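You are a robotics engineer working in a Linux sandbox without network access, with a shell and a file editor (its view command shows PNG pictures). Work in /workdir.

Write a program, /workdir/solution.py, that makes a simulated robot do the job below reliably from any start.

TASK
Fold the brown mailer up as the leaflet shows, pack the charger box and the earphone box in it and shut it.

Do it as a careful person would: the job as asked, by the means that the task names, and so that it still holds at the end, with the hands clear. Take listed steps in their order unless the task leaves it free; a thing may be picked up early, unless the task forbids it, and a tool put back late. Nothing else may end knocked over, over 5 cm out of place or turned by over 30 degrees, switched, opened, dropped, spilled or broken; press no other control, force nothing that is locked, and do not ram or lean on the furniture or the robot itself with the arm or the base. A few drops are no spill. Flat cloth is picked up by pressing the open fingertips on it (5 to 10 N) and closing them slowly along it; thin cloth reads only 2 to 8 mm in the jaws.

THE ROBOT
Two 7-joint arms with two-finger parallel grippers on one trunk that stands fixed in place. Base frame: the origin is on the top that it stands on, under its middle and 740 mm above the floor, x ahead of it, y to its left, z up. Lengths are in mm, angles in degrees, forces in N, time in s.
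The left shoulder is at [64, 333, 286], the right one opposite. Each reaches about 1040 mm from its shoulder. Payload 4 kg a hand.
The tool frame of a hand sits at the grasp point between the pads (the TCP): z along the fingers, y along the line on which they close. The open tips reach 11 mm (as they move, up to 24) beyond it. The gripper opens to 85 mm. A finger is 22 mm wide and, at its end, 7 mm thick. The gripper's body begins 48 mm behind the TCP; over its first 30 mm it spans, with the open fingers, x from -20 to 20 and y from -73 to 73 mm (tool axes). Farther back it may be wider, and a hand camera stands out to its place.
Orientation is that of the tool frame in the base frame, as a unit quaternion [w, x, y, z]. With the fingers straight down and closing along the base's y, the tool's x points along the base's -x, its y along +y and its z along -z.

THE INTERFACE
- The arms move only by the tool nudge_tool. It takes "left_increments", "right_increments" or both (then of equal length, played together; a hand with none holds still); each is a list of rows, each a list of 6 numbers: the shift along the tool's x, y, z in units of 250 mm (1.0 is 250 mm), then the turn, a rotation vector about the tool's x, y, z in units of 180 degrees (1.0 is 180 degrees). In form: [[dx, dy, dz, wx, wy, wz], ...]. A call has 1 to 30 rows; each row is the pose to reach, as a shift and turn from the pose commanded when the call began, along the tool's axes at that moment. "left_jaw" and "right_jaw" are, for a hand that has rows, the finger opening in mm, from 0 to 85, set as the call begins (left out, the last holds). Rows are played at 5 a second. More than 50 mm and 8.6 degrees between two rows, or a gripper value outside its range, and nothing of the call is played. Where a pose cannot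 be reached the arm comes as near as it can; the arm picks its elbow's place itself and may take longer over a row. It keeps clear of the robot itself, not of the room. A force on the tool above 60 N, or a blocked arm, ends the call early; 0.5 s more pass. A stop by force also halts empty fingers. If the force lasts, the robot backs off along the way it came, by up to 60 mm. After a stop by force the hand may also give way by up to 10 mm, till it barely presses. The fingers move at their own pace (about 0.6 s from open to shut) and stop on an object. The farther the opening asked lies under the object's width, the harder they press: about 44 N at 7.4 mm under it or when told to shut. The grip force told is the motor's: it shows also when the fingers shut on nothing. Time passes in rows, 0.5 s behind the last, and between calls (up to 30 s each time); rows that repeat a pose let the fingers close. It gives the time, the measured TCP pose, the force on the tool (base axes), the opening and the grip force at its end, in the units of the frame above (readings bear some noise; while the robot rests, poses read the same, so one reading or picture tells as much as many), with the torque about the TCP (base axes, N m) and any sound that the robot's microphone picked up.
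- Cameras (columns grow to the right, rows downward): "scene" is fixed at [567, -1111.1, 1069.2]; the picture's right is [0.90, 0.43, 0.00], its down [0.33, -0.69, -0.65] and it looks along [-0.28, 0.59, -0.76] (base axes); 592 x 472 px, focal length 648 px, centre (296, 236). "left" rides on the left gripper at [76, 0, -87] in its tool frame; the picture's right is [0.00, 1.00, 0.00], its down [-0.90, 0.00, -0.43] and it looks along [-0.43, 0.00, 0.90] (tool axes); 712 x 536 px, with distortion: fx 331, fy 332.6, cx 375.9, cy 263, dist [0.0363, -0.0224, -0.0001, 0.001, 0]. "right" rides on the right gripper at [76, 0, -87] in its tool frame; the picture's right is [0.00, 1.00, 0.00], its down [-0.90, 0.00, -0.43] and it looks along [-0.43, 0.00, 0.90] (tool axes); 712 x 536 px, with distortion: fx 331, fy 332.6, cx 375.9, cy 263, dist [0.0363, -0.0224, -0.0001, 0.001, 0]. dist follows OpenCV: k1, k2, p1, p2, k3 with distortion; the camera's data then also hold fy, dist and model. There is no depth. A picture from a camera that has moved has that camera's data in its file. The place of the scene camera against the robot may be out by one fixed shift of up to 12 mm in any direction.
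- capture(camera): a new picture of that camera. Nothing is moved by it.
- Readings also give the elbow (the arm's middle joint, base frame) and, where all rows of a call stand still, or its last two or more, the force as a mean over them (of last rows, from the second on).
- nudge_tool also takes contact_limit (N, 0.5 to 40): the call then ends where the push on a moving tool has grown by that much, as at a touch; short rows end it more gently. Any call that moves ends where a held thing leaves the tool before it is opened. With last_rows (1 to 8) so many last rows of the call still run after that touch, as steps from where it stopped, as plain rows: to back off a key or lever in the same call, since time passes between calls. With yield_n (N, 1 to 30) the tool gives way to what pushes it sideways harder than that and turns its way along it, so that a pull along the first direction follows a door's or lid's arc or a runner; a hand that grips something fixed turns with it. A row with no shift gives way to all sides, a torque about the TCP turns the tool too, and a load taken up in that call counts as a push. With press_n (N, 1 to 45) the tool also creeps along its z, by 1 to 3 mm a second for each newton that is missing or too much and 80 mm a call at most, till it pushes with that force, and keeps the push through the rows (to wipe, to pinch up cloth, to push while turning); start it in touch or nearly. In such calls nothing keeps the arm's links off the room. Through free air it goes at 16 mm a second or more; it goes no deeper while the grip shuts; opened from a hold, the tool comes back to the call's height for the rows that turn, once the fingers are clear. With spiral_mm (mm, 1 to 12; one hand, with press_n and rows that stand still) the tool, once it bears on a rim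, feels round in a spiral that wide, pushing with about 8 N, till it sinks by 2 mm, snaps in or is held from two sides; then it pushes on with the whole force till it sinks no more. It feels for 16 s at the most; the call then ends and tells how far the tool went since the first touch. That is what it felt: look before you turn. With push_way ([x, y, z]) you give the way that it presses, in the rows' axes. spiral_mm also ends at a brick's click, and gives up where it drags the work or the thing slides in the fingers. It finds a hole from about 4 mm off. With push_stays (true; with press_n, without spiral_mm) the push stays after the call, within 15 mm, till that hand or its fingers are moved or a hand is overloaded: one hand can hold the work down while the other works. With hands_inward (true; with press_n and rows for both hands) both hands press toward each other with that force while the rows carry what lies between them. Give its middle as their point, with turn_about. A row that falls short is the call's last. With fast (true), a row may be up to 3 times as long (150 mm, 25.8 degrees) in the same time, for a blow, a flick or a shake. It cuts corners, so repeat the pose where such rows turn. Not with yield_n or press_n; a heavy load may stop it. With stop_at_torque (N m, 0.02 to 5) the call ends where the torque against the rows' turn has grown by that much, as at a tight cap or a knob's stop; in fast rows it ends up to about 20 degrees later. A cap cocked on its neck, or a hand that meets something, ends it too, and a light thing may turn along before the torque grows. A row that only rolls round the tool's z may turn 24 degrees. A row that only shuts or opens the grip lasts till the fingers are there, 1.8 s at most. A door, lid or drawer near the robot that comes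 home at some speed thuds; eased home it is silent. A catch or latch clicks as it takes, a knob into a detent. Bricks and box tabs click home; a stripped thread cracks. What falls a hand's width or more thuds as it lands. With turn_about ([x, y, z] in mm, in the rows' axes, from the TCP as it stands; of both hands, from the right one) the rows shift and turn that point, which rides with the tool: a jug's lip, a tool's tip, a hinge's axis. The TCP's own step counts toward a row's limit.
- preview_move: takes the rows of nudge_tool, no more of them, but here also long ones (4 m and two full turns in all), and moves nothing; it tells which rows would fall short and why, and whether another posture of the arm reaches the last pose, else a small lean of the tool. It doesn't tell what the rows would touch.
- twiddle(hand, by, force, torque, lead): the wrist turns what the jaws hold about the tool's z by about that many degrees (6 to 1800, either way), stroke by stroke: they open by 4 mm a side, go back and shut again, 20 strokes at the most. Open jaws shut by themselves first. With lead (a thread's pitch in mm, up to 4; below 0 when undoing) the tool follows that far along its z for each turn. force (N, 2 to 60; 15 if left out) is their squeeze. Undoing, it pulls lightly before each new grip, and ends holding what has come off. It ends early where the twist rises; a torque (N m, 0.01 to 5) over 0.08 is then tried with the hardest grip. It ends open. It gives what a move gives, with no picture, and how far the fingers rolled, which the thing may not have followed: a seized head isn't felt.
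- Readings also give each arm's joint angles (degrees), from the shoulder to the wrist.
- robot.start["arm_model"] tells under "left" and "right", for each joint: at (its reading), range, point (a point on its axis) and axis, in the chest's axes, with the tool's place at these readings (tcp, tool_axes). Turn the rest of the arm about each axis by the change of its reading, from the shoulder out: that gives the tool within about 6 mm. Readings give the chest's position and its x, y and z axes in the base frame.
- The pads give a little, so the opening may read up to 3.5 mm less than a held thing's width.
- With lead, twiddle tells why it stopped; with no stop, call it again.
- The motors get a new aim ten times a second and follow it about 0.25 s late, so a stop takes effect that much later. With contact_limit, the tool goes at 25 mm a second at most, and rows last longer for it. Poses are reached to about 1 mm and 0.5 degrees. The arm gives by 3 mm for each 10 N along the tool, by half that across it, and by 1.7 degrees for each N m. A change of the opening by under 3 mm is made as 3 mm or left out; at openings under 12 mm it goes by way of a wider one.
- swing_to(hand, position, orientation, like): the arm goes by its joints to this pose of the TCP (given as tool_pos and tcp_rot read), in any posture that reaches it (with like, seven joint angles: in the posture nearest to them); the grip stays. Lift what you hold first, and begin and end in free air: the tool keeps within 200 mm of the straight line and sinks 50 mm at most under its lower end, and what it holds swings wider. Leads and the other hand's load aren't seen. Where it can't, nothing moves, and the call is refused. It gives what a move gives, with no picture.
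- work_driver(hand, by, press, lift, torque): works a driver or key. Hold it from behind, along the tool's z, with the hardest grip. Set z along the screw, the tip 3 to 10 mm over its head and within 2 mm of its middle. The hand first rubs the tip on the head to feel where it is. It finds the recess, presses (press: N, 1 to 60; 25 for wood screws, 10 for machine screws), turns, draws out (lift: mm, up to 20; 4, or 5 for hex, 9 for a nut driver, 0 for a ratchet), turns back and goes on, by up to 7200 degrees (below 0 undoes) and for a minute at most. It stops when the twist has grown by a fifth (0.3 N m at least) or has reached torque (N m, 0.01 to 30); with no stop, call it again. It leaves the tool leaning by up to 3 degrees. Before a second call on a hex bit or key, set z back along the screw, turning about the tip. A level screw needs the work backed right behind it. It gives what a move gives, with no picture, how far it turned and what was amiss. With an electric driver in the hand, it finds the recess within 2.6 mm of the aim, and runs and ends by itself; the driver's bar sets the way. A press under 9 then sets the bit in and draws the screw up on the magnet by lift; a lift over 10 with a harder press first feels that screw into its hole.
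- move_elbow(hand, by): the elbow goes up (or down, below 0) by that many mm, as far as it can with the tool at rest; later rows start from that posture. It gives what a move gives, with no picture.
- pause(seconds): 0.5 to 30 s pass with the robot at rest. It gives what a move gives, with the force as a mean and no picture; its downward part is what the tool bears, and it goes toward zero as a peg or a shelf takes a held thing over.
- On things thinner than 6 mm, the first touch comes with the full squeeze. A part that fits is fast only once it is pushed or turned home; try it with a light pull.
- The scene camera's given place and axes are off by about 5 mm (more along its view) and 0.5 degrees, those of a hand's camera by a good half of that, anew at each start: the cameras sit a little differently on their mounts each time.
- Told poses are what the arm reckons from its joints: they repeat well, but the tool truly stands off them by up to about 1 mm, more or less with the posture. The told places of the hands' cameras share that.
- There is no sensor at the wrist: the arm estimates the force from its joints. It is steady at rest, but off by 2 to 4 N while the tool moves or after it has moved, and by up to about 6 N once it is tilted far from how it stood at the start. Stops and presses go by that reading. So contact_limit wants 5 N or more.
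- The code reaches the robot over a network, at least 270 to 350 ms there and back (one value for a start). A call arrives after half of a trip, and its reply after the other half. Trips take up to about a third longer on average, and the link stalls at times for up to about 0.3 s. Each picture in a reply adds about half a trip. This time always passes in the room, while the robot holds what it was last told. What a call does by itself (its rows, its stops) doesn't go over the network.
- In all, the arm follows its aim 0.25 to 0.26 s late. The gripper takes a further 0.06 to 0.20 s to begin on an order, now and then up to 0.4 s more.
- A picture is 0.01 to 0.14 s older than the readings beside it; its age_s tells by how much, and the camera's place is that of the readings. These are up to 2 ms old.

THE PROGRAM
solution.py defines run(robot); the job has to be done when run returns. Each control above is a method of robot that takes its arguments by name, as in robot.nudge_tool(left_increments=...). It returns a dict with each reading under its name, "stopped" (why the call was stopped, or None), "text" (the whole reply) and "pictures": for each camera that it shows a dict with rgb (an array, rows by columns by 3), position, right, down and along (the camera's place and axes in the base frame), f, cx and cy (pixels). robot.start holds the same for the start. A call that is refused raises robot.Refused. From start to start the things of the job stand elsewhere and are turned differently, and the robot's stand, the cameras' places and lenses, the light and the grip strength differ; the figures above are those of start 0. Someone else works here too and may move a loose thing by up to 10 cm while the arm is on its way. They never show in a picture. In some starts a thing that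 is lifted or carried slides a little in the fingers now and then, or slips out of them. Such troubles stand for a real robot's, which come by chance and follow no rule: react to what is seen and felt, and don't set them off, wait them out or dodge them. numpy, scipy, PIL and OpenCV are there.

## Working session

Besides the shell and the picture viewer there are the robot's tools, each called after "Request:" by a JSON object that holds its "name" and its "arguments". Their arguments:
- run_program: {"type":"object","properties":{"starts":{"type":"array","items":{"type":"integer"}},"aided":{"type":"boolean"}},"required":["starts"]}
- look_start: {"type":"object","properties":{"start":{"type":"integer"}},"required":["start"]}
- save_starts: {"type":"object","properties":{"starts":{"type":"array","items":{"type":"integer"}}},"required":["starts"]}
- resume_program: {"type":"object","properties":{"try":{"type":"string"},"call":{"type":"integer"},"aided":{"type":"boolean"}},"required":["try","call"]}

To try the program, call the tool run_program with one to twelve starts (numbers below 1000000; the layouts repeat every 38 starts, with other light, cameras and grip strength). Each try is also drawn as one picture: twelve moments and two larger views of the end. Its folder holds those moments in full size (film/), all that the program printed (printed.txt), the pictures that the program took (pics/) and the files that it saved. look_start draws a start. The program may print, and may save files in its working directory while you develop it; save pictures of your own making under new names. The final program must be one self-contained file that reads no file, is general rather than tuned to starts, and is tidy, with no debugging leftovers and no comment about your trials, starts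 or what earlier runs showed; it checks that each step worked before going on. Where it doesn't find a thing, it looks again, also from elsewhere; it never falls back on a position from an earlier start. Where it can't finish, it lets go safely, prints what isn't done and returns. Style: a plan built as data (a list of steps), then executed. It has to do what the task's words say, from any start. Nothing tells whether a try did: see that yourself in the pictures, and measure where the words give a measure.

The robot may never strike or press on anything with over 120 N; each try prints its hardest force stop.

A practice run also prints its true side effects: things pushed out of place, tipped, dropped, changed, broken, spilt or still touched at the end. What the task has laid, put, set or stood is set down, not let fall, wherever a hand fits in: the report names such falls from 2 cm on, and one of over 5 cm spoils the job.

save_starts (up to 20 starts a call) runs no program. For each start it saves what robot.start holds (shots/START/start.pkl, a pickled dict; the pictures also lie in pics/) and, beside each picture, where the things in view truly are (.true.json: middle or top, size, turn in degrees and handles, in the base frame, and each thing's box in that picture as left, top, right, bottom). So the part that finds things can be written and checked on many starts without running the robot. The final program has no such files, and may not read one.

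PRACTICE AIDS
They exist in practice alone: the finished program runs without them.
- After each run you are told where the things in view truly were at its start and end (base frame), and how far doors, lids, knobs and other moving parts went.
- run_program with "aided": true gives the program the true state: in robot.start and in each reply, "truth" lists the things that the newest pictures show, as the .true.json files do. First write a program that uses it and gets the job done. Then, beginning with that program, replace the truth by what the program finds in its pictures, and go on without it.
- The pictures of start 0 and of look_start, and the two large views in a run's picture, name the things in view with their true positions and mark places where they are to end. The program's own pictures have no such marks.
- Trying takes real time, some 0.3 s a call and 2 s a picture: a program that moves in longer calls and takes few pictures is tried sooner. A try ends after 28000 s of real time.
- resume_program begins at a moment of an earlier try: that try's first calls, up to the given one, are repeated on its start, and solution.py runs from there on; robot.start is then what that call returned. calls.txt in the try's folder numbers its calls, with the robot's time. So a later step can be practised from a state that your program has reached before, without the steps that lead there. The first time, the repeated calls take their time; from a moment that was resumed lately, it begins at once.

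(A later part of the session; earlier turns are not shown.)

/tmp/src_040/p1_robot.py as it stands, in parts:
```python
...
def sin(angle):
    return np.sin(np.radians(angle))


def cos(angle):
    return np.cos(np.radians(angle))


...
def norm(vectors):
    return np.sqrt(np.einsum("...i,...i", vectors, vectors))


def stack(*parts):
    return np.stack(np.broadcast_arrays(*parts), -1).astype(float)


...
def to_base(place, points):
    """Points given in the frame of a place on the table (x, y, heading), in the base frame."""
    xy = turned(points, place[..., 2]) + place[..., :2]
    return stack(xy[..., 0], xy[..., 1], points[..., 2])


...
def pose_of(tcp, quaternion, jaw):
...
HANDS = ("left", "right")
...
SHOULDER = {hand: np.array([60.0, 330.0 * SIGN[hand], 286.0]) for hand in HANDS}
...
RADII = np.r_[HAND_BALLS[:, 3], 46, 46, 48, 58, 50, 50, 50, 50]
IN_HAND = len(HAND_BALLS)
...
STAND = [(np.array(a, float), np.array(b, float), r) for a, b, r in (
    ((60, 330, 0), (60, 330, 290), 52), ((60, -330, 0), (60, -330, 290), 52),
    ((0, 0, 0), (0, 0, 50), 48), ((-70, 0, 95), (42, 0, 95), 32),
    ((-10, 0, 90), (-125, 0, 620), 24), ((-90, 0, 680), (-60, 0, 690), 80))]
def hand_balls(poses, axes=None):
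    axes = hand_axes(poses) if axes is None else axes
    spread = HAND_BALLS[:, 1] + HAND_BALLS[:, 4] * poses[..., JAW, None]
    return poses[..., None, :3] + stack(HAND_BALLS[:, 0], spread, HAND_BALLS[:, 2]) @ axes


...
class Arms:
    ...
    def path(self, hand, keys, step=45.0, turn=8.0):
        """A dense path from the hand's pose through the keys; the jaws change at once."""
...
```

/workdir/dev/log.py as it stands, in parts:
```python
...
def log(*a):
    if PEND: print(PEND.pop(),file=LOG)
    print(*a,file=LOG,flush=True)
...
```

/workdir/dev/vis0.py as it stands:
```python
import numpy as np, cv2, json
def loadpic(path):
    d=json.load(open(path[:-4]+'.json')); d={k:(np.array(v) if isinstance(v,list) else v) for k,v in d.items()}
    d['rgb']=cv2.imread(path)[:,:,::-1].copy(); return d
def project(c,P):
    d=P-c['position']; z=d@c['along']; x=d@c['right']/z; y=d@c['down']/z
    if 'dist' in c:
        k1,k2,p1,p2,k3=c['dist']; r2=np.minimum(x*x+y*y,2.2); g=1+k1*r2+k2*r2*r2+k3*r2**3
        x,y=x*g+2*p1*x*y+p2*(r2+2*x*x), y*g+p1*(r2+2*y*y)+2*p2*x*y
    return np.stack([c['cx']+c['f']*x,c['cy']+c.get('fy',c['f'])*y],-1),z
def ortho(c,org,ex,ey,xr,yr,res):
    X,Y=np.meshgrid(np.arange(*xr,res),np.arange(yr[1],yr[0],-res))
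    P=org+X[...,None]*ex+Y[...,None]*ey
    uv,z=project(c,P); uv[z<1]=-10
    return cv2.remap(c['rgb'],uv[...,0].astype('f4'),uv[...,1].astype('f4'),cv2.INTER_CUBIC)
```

View /tmp/v.png

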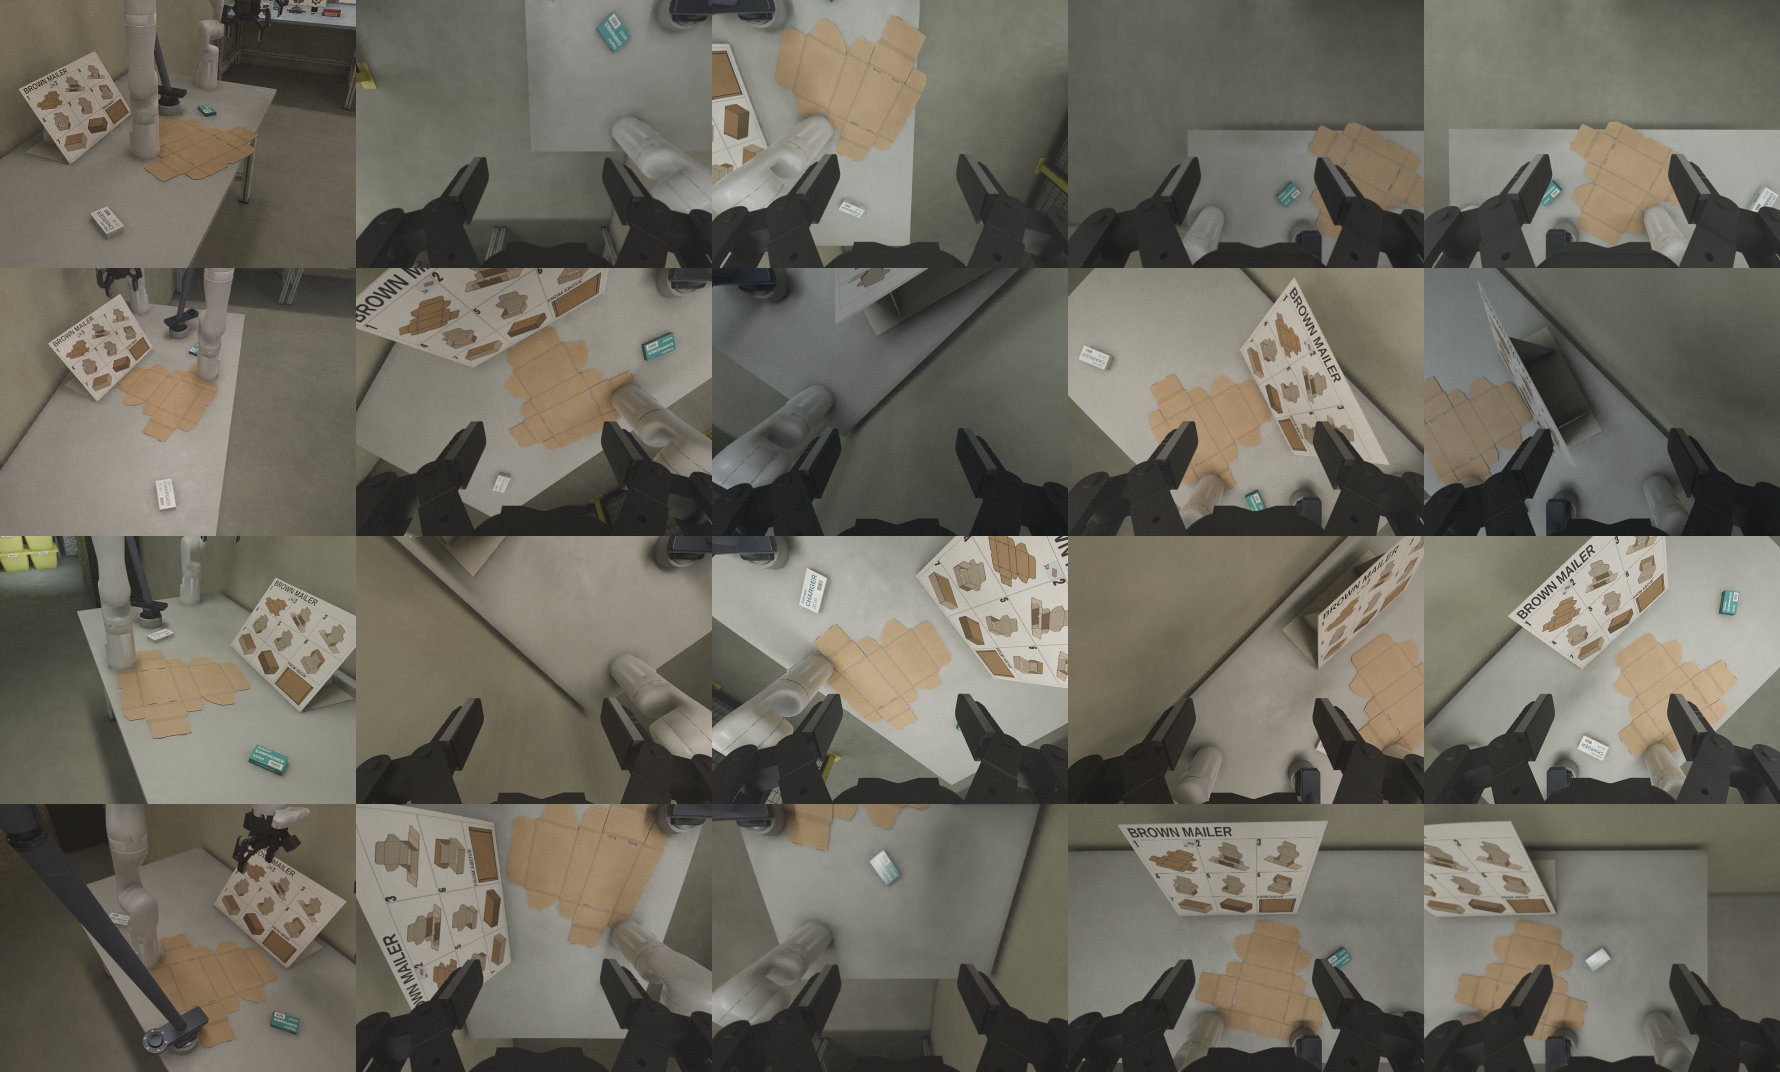

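```bash
cd /workdir && cat runs/041_start43/calls.txt | cut -c1-200; cat runs/041_start43/printed.txt | head -20; python3 - <<'E'
import pickle,numpy as np
np.set_printoptions(precision=1,suppress=True,linewidth=200)
for k in (38,41,43,46):
    data,truth=pickle.load(open(f'/workdir/runs/041_start{k}/data.pkl','rb'))
    for i in (0,3,6):
        r=data[i][2]
        print(k,i,[ (np.array(r[h+'_tool_pos']),np.array(r[h+'_joint angles'])) for h in('left','right')])
E
```

```text
1 4.3 s nudge_tool
2 8.8 s nudge_tool
3 16.0 s nudge_tool
4 19.5 s nudge_tool
5 19.9 s capture
6 20.4 s capture
7 21.0 s capture
8 24.4 s nudge_tool
9 24.8 s capture
10 25.3 s capture
11 25.9 s capture
38 0 [(array([373.5, -44.1, 326.6]), array([ 50.4,  24.6,   1. ,  71.3,  -0.4,  84.1, 130.5])), (array([ 469.5, -519.7,  309.4]), array([   0.4,   22. ,   37.8,   82.5,  -13.5,   80.1, -142.3]))]
38 3 [(array([330. , 170.4, 424. ]), array([44.2, -0.4, 13.7, 85.5,  0.2, 94.8, 59.9])), (array([ 330.2, -169.6,  423.8]), array([24.6,  0.4, -5.8, 84.8,  0. , 94.9, 59.6]))]
38 6 [(array([349.9, 170. , 491.1]), array([ 43.6, -11. ,  -0.9,  87.6,  17.2,  85.2, -43.5])), (array([ 349.5, -170.4,  492.4]), array([ 19.9, -11.5, -17.6,  87.1,  11.6,  83.7, -37. ]))]
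41 0 [(array([496.2, 222.1, 278.6]), array([-19.5,  29.5, -53.2,  85. ,  23.9,  77.2, 144.6])), (array([ 501.8, -209. ,  248.7]), array([-15.5,  31.2, -49.3,  87. ,  24.3,  72.9, 143.2]))]
41 3 [(array([329.9, 170. , 423.5]), array([-11.6,   1.6, -43.1,  84. ,   1.2,  94.9,  58.4])), (array([ 329.4, -169.6,  424.1]), array([ -8.8,   1.4, -40.2,  84. ,   0.9,  94.9,  58.8]))]
41 6 [(array([349.8, 170.1, 492.6]), array([-26.4, -18. , -43.2,  86.3,  -5.1,  82.9, -18.4])), (array([ 350.9, -170.3,  491.4]), array([-22.5, -16.8, -42.3,  86.4,  -2.5,  82.5, -21.3]))]
43 0 [(array([454.9,  65.2, 261.8]), array([ 19.4,  26.7, -22.3,  82.5,  10.3,  72.8, 137.5])), (array([ 430.6, -332.2,  298.1]), array([120.3, -37.9,  83.3,  99.3,  37.7,  86.6, 138.7]))]
43 3 [(array([330. , 169.9, 423.4]), array([ 18.8,   0.4, -11.7,  84.8,   0.1,  94.7,  59.4])), (array([ 330.1, -170.3,  423.9]), array([147.1,   2.9, 123.6,  86.5,  -2.5,  95.1,  66.3]))]
43 6 [(array([350.1, 170.3, 492. ]), array([ 13.7, -11.5, -21.7,  86.7,   9.9,  83.7, -35. ])), (array([ 349.7, -170.1,  492.2]), array([127. ,  32.1, 139.9,  88.4, -25.3,  90.8,   6.7]))]
46 0 [(array([445.7, 606.6, 260.1]), array([ -25.9,   24.8,   15.1,   84. ,   -6.7,   72. , -138.3])), (array([376.3,  16. , 249.2]), array([ 45.7,  24.6,  -2.7,  85.9,   1.2,  69.5, 131.5]))]
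46 3 [(array([330.2, 169.6, 424.3]), array([  4.8,   1. , -26.2,  84.2,   0.6,  95. ,  59.1])), (array([ 329.6, -169.6,  423.6]), array([39.1, -0.3,  8.6, 85.5,  0. , 94.7, 59.7]))]
46 6 [(array([350.1, 170.6, 491.7]), array([ -8. , -14. , -35. ,  86.6,   3.1,  82.5, -27.9])), (array([ 349.8, -170.5,  491.9]), array([ 38.9, -10.7,  -4.3,  87.1,  16.3,  85.4, -42.1]))]
```

```bash
cd /workdir && for r in 028_start6 028_start24 034_start6 036_start6 037_start6 038_start6 039_start6 040_start6; do echo $r $(ls runs/$r/pics | grep png | sed 's/.png//' | tr '\n' ' '); done; cat runs/040_start6/pics/321_left.json; ls runs/038_start6/pics | grep true | head -3
```

```text
028_start6 000_left 000_right 000_scene 014_scene 015_right 031_scene 032_left 045_scene 054_scene 055_left 070_scene 071_right 080_scene 081_left 092_scene 093_right 101_scene 102_left 112_scene 113_right 123_scene 124_right 131_scene 132_left 133_scene 134_right 141_scene 142_left 149_scene 150_right 158_scene 159_left 170_scene 175_scene 176_right 185_scene 186_left 192_scene 193_right 206_scene 207_left 213_scene 214_left
028_start24 000_left 000_right 000_scene 015_scene 016_left 029_scene 030_right 043_scene 048_scene 049_right 066_scene 067_left 076_scene 077_left 088_scene 089_right 100_scene 101_left 111_scene 112_right 122_scene 123_left 130_scene 131_right 132_scene 133_left 140_scene 141_right 148_scene 149_right 155_scene 156_left 171_scene 176_scene 177_left
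034_start6 182_scene 183_left 184_right 206_right
036_start6 119_right 122_scene 123_left 124_right 143_scene 150_scene
037_start6 119_right 122_scene 123_left 124_right 130_scene 131_left 144_scene 148_scene 149_left 153_scene
038_start6 119_right 122_scene 123_left 124_right 130_scene 131_left 144_scene 148_scene 149_left 153_scene 154_left 155_right 158_scene 159_left 170_scene 181_scene 188_scene 189_left 195_scene 196_right 197_scene 198_left 204_scene 205_right 211_scene 212_left 241_scene 242_right 252_scene 261_scene 262_left 269_scene 270_right 271_scene 272_left 279_scene 280_right 286_scene 287_left 313_scene
039_start6 319_scene 320_left 321_right 329_scene 330_right 331_scene 332_left 339_scene 340_right 347_scene 348_right 354_scene 355_left 356_scene 357_left 358_right 362_scene 363_left 377_scene 378_left 387_scene 388_scene 389_left 390_right 395_scene 396_left 409_scene 410_left 415_scene 416_right 432_scene 433_left 435_scene
040_start6 320_scene 321_left 322_right 330_scene 331_right 332_scene 333_left 340_scene 341_right 348_scene 349_right 355_scene 356_left 357_scene 358_left 359_right 363_scene 364_left 371_scene 372_left 379_scene 380_left 389_scene 390_scene 391_left 392_right 397_scene 398_left 405_scene 406_left 412_scene 413_left 418_scene 419_left 427_scene 428_right 429_scene 430_left 431_right 433_scene
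{"position": [335.7, -74.2, 94.9], "right": [1.0, 0.0047, 0.0032], "down": [0.0005, -0.6474, 0.7622], "along": [0.0056, -0.7621, -0.6474], "f": 331.0, "cx": 375.9, "cy": 263.0, "fy": 332.6, "dist": [0.0363, -0.0224, -0.0001, 0.001, 0], "model": "radial", "age_s": 0.05}
```

```bash
cd /workdir && cat > /tmp/m2.py <<'E'
import numpy as np,cv2,sys
cols=int(sys.argv[1]); w=int(sys.argv[2]); ims=[]
for a in sys.argv[3:]:
    r,n=a.split(':'); import glob
    f=glob.glob(f'/workdir/runs/{r}*/pics/{n}_*.png')[0] if '_' not in r else glob.glob(f'/workdir/runs/{r}/pics/{n}_*.png')[0]
    im=cv2.resize(cv2.imread(f),(w,w*3//4),interpolation=cv2.INTER_AREA); cv2.putText(im,n,(5,20),0,0.7,(0,255,255),2); ims.append(im)
while len(ims)%cols: ims.append(ims[0]*0)
cv2.imwrite('/tmp/v.png',np.vstack([np.hstack(ims[i:i+cols]) for i in range(0,len(ims),cols)]))
E
python3 /tmp/m2.py 4 460 028_start6:015 028_start6:032 028_start6:055 028_start6:071 028_start6:093 038:131 038:149 038:159 038:189 038:196 038:205 038:242 040:321 040:331 040:349 040:428
```

```text
(no output)
```

View /tmp/v.png

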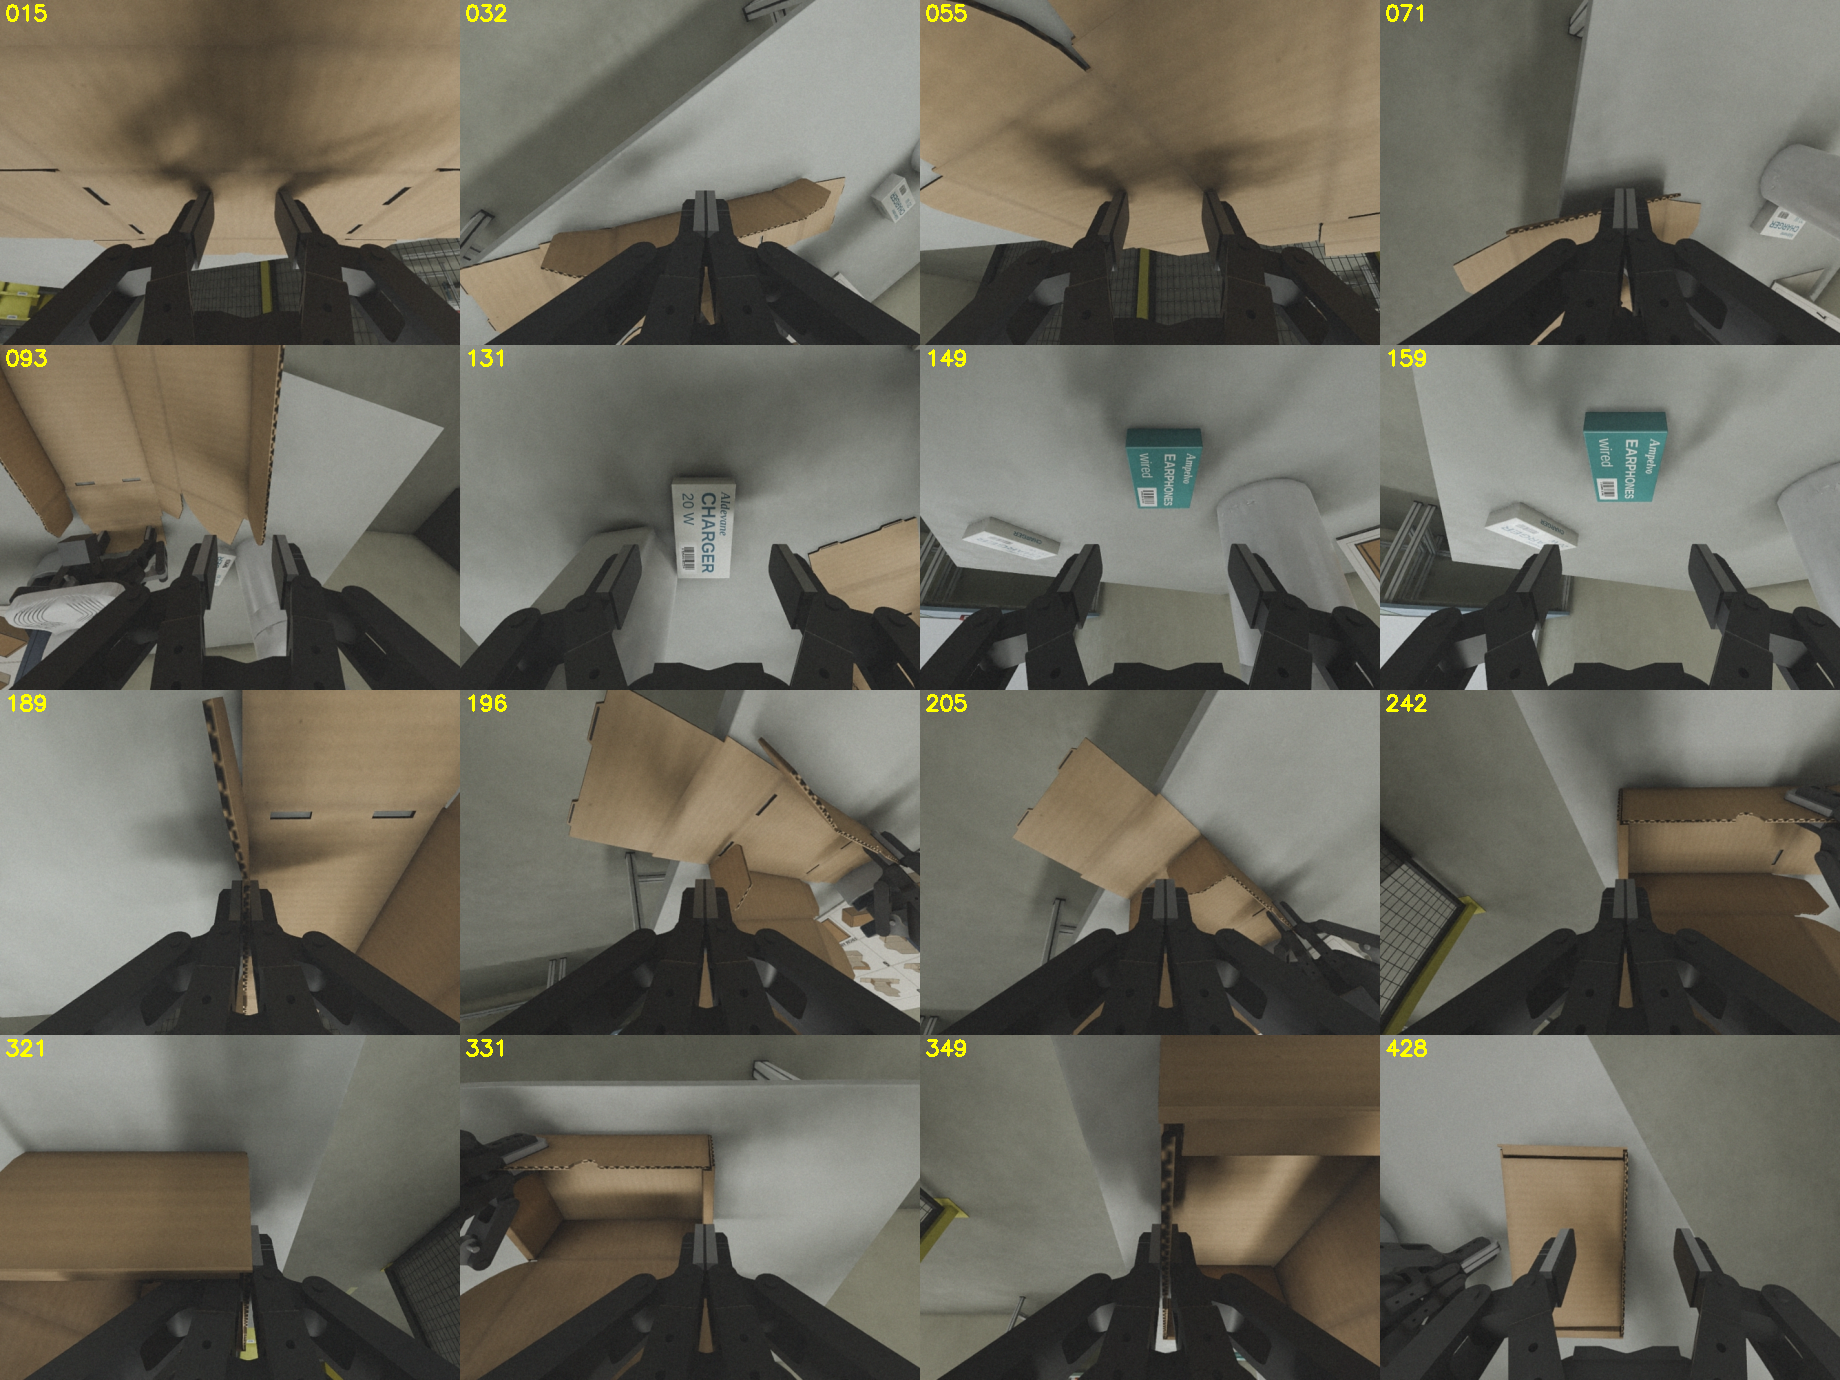

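```bash
cd /workdir && cat > /tmp/c1.py <<'E'
import sys; sys.path.insert(0,'/workdir/dev')
exec(open('/workdir/dev/fake.py').read())
from vis0 import project
def pic(p): return {k:(np.array(v) if isinstance(v,list) else v) for k,v in p.items()}
np.set_printoptions(precision=2,suppress=True,linewidth=200)
for k in (38,39,40,41,42,43,45,46,48,49,51,53):
    data,truth=pickle.load(open(f'/workdir/runs/041_start{k}/data.pkl','rb'))
    m=truth['brown mailer']; pl=np.array([*m['centre'][:2],m['yaw']])
    g=np.array([(u,v,3) for u in range(-80,81,10) for v in range(-100,270,10)],float); C=to_base(pl,g)
    ring=to_base(pl,np.array([(s*u,v,0) for s in(1,-1) for u in range(110,200,8) for v in list(range(235,270,8))+list(range(-150,-128,8))],float))
    out=[]
    for cam in ('scene','left','right'):
        s=cam[0]+':'
        for c,p,r in data:
            if c!=cam: continue
            p=pic(p); im=cv2.blur(p['rgb'],(3,3)).astype(float)+1
            def col(P):
                uv,z=project(p,P); ok=(z>0)&(uv[:,0]>1)&(uv[:,1]>1)&(uv[:,0]<im.shape[1]-1)&(uv[:,1]<(im.shape[0]-1 if cam=='scene' else 290))
                if ok.sum()<60: return None
                v=im[uv[ok,1].astype(int),uv[ok,0].astype(int)]
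                return np.median(v[:,1]),np.median(np.log(v[:,0]/v[:,1])),np.median(np.log(v[:,1]/v[:,2]))
            a,b=col(C),col(ring)
            if a and b: s+=' C%d %.2f %.2f T%d %.2f %.2f |'%(*a,*b)
        out.append(s)
    print(k,'\n   '.join(out))
print(truth['charger box']); print(truth['mailer leaflet'])
E
python3 /tmp/c1.py
```

```text
38 s: C108 0.21 0.30 T112 0.05 0.10 | C110 0.21 0.30 T112 0.05 0.10 | C109 0.21 0.30 T107 0.05 0.10 |
   l: C115 0.15 0.23 T96 0.00 0.10 |
   r: C148 0.13 0.23 T150 -0.01 0.05 |
39 s: C111 0.16 0.24 T127 -0.01 0.02 | C114 0.14 0.19 T110 -0.01 0.02 | C137 0.00 0.01 T128 -0.01 0.01 |
   l:
   r: C125 0.17 0.23 T114 0.03 0.04 |
40 s: C131 0.21 0.27 T153 0.05 0.06 | C134 0.20 0.27 T143 0.05 0.07 | C133 0.20 0.27 T140 0.05 0.07 |
   l: C122 0.18 0.27 T141 0.03 0.07 | C126 0.18 0.26 T138 0.03 0.07 | C140 0.18 0.26 T155 0.03 0.07 |
   r: C108 0.13 0.22 T120 -0.03 0.01 | C114 0.11 0.19 T123 -0.03 0.01 |
41 s: C124 0.17 0.25 T132 0.03 0.08 | C116 0.17 0.27 T124 0.02 0.08 | C112 0.18 0.28 T132 0.02 0.08 |
   l: C156 0.30 0.30 T170 0.16 0.13 |
   r: C144 0.15 0.22 T154 0.01 0.05 |
42 s: C121 0.19 0.26 T127 0.04 0.07 | C123 0.18 0.24 T104 0.04 0.06 | C130 0.18 0.24 T127 0.04 0.07 |
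   l: C136 0.17 0.24 T133 0.04 0.07 |
   r: C131 0.17 0.25 T130 0.03 0.09 |
43 s: C134 0.13 0.22 T144 -0.01 0.06 | C128 0.14 0.24 T138 -0.01 0.06 | C123 0.14 0.25 T134 -0.01 0.06 |
   l: C128 0.12 0.23 T144 -0.01 0.05 |
   r: C136 0.14 0.21 T141 -0.01 0.04 |
45 s: C134 0.15 0.27 T154 0.01 0.08 | C140 0.14 0.26 T145 0.01 0.08 | C139 0.14 0.26 T138 0.01 0.08 |
   l: C136 0.19 0.28 T157 0.05 0.09 | C140 0.17 0.25 T151 0.05 0.09 |
   r: C134 0.14 0.25 T164 0.01 0.05 | C164 0.13 0.22 T171 0.01 0.05 | C164 0.13 0.22 T181 0.01 0.05 |
46 s: C156 0.19 0.22 T147 0.07 0.08 | C159 0.19 0.22 T164 0.07 0.08 | C160 0.19 0.22 T163 0.07 0.08 |
   l: C154 0.15 0.19 T161 0.02 0.05 |
   r:
48 s: C113 0.15 0.25 T137 0.00 0.04 | C115 0.15 0.25 T114 -0.01 0.05 | C116 0.15 0.25 T114 -0.01 0.05 |
   l: C140 0.12 0.18 T148 -0.02 0.01 | C136 0.12 0.19 T140 -0.02 0.01 |
   r: C133 0.13 0.18 T147 -0.02 0.00 | C122 0.13 0.19 T122 -0.01 0.01 | C132 0.13 0.18 T148 -0.02 0.00 |
49 s: C111 0.12 0.23 T109 -0.04 0.04 | C105 0.12 0.24 T107 -0.04 0.04 | C105 0.12 0.24 T107 -0.04 0.03 |
   l: C116 0.12 0.22 T102 -0.02 0.07 |
   r: C138 0.11 0.22 T163 -0.02 0.04 | C137 0.11 0.23 T135 -0.03 0.05 |
51 s: C111 0.21 0.29 T109 0.05 0.09 | C108 0.21 0.30 T109 0.05 0.10 | C109 0.21 0.30 T104 0.06 0.10 |
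   l: C130 0.16 0.26 T123 0.02 0.07 | C114 0.17 0.28 T123 0.01 0.07 |
   r: C123 0.16 0.27 T130 0.01 0.06 | C122 0.17 0.27 T130 0.01 0.06 |
53 s: C120 0.16 0.24 T144 0.01 0.04 | C129 0.15 0.22 T139 0.01 0.04 | C131 0.15 0.22 T138 0.01 0.04 |
   l: C112 0.15 0.24 T142 -0.01 0.03 | C133 0.13 0.20 T145 -0.01 0.03 |
   r: C134 0.17 0.25 T160 0.02 0.04 | C131 0.16 0.23 T146 0.02 0.04 | C148 0.16 0.23 T166 0.02 0.04 |
{'name': 'charger box', 'centre': [106.0, -71.0, 10.0], 'size': [98.0, 52.0, 20.0], 'yaw': -130.0, 'tilt': 0, 'foot_top_z': [0.0, 20.0]}
{'name': 'mailer leaflet', 'centre': [493.0, -23.0, 133.0], 'size': [420.0, 193.0, 265.0], 'yaw': -47.0, 'tilt': 0, 'foot_top_z': [0.0, 265.0]}
```

```bash
cd /workdir && cat > src/p5_vision.py <<'E'


# ---------------------------------------------------------------- seeing

CAMERAS = ("scene", *HANDS)
LENS = np.array([76.0, 0.0, 111.0])         # a hand's camera along the hand's axes
LENS_TILT = 25.5
FINGER_CHAINS = [(k, k + 1) for k in (0, 1, 2, 3, 5, 6, 7, 8)] + [(3, 8), (4, 9)]


def blurred(image, sigma):
    return cv2.GaussianBlur(image, (0, 0), sigma)


def ramp(values, low, high):
    return np.clip(2 * (values - low) / (high - low) - 1, -1, 1)


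def robot_balls(reading, poses):
    """Balls, (x, y, z, radius) each, that fill the outline of the whole robot."""
    rods = [(np.r_[a, r], np.r_[b, r]) for a, b, r in STAND]
    for hand in HANDS:
        balls = np.c_[hand_balls(poses[hand]), RADII[:IN_HAND]]
        elbow = np.r_[reading[hand + "_elbow"], 58]
        rods += [(balls[a], balls[b]) for a, b in FINGER_CHAINS]
        rods += [(ball, ball) for ball in balls]
        rods += [(balls[-1], elbow), (elbow, np.r_[SHOULDER[hand], 58])]
    return np.concatenate([np.linspace(a, b, int(3 * norm(b - a) / a[3]) + 1) for a, b in rods])


class View:
    """A picture, with its camera's place and the parts of it that the robot hides."""

    def __init__(self, camera, picture, balls, flaws):
        self.camera, self.flaws = camera, flaws
        self.position = np.array(picture["position"], float)
        self.axes = np.array([picture[axis] for axis in ("right", "down", "along")], float)
        self.focal = np.array([picture["f"], picture.get("fy", picture["f"])])
        self.centre = np.array([picture["cx"], picture["cy"]])
        self.dist = picture.get("dist", np.zeros(5))
        self.rgb = np.asarray(picture["rgb"], np.float32) + 2
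        self.free = np.full(self.rgb.shape[:2], 9999, np.float32)      # how far one can see
        for ball in balls[np.argsort(-norm(balls[:, :3] - self.position))]:
            offset = ball[:3] - self.position
            if norm(offset) > 1.25 * ball[3] and offset @ self.axes[2] > 0.3 * norm(offset):
                across = np.linalg.svd(offset[None])[2][1:]
                rim = ball[:3] + ball[3] * stack(cos(ROUND), sin(ROUND)) @ across
                cv2.fillConvexPoly(self.free, np.int32(np.clip(self.project(rim)[0], -3e3, 3e3)),
                                   float(norm(offset) - ball[3]))

    def project(self, points):
        """The pixels at which points show, and their distances."""
        flaw = self.flaws[self.camera]
        p = (points - self.position) @ (self.axes.T @ cv2.Rodrigues(np.radians(flaw[3:]))[0]) - flaw[:3]
        x, y = np.moveaxis(p[..., :2] / np.maximum(p[..., 2:], 1.0), -1, 0)
        k1, k2, p1, p2, k3 = self.dist
        r = np.minimum(x * x + y * y, 2.3)
        gain = 1 + r * (k1 + r * (k2 + r * k3)) + 2 * (p1 * y + p2 * x).clip(-0.01, 0.01)
        return self.centre + self.focal * stack(x * gain + p2 * r, y * gain + p1 * r), norm(p)

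    def shows(self, points):
        pixels, distance = self.project(points)
        return pixels, distance, looked_up(self.free, pixels, cv2.INTER_NEAREST) > distance

    def develop(self, white):
        """Work out what each pixel looks like, given the colour of plain grey."""
        rgb = self.rgb / white
        red, green, blue = np.moveaxis(np.log(blurred(rgb, 1.5)), -1, 0)
        light = np.log(blurred(rgb.mean(-1), 1.0) + 15)
        slope = np.hypot(*np.gradient(light))
        self.looks = {
            "brown": ramp(red - green, 0.04, 0.11),
            "teal": ramp(green - red, 0.1, 0.3),
            "busy": ramp(blurred(np.float32(slope > 0.02), 3.0), 0.1, 0.6),
            "grey": ramp((red + green) / 2 - blue, 0.07, 0.02),
            "card": blurred(rgb[..., :1] - rgb[..., 2:], 1.0)[..., None] / np.float32(40),
            "shade": np.log(blurred(rgb, 0.8) + 15) * 2}


ROUND = np.arange(0.0, 360.0, 30.0)


def looked_up(image, pixels, how=cv2.INTER_LINEAR):
    """The image's values at those pixels, and zero outside it."""
    count = pixels.size // 2
    spots = np.resize(np.float32(pixels.clip(-9, 9999)), (count // 1000 + 1, 1000, 2))
    values = cv2.remap(image, spots, None, how)
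    return values.reshape(-1, *image.shape[2:])[:count].reshape(pixels.shape[:-1] + image.shape[2:])


def plain_grey(views):
    """The colour that a camera gives to the table: the least yellow of what lies round the robot."""
    ground = stack(*np.meshgrid(np.arange(-200, 500, 6), np.arange(-500, 500, 6)), 0)
    colours = []
    for view in views:
        pixels, _, shown = view.shows(ground)
        colours.append(looked_up(blurred(view.rgb, 2.5), pixels[shown]))
    colours = np.log(np.concatenate(colours))
    colours = colours[colours[:, 1] > np.percentile(colours[:, 1], 40)]
    tints = colours - colours[:, 1:2]
    yellow = tints[:, 0] / 2 - tints[:, 2]
    return np.float32(np.exp(np.median(tints[yellow < np.percentile(yellow, 35)], 0)))
E
cat > dev/vt.py <<'E'
import sys,time,pickle,json,glob
for f in ('p1_robot','p2_world','p3_steps','p4_planner','p5_vision'): exec(open(f'/workdir/src/{f}.py').read())
np.set_printoptions(precision=1,suppress=True,linewidth=200)
def log(*a): print(*a)
KS=(38,39,40,41,42,43,45,46,48,49,51,53)
def poses_of(r): return {h:pose_of(r[h+'_tool_pos'],r[h+'_tcp_rot'],r[h+'_finger_gap']) for h in HANDS}
def survey_views(k):
    data,truth=pickle.load(open(f'/workdir/runs/041_start{k}/data.pkl','rb'))
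    flaws={c:np.zeros(6) for c in CAMERAS}
    views=[View(c,p,robot_balls(r,poses_of(r)),flaws) for c,p,r in data]
    for c in CAMERAS:
        w=plain_grey([v for v in views if v.camera==c])
        for v in views:
            if v.camera==c: v.develop(w); v.white=w
    return views,{n:np.array([*t['centre'][:2],t['yaw']]) for n,t in truth.items() if 'centre' in t and 'yaw' in t}
def sheet(ims,cols,w=356):
    ims=[cv2.resize(np.uint8(np.clip(i,0,255)),(w,w*3//4),interpolation=cv2.INTER_AREA) for i in ims]
    while len(ims)%cols: ims.append(ims[0]*0)
    cv2.imwrite('/tmp/v.png',np.vstack([np.hstack(ims[i:i+cols]) for i in range(0,len(ims),cols)])[:,:,::-1])
E
cat > /tmp/c2.py <<'E'
exec(open('/workdir/dev/vt.py').read())
ims=[]
for k,idx in ((38,(3,5)),(40,(3,5)),(45,(4,8)),(41,(3,4)),(51,(3,8)),(49,(3,4))):
    t=time.time(); views,truth=survey_views(k); print(time.time()-t,[np.round(np.log(views[i].white)*100) for i in (3,4,5)])
    for i in idx:
        v=views[i]; m=(v.free<9999)[...,None]
        ims.append(np.where(m,v.rgb/v.white*[1.6,1,1.6],v.rgb/v.white))
        ims.append((np.dstack([v.looks['brown'],v.looks['busy'],v.looks['grey']])+1)*127*np.where(m,0.3,1))
sheet(ims,6,310)
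E
python3 /tmp/c2.py
```

```text
0.587935209274292 [array([ 5.,  0., -9.], dtype=float32), array([-0.,  0., -4.], dtype=float32), array([-1.,  0., -5.], dtype=float32)]
0.7238073348999023 [array([ 5.,  0., -7.], dtype=float32), array([ 3.,  0., -7.], dtype=float32), array([-3.,  0., -1.], dtype=float32)]
0.5770294666290283 [array([ 1.,  0., -8.], dtype=float32), array([ 5.,  0., -9.], dtype=float32), array([ 0.,  0., -5.], dtype=float32)]
0.5936815738677979 [array([ 2.,  0., -8.], dtype=float32), array([ 15.,   0., -12.], dtype=float32), array([ 0.,  0., -4.], dtype=float32)]
0.579418420791626 [array([ 5.,  0., -9.], dtype=float32), array([ 1.,  0., -6.], dtype=float32), array([ 0.,  0., -5.], dtype=float32)]
0.6054685115814209 [array([-4.,  0., -3.], dtype=float32), array([-2.,  0., -5.], dtype=float32), array([-3.,  0., -4.], dtype=float32)]
```

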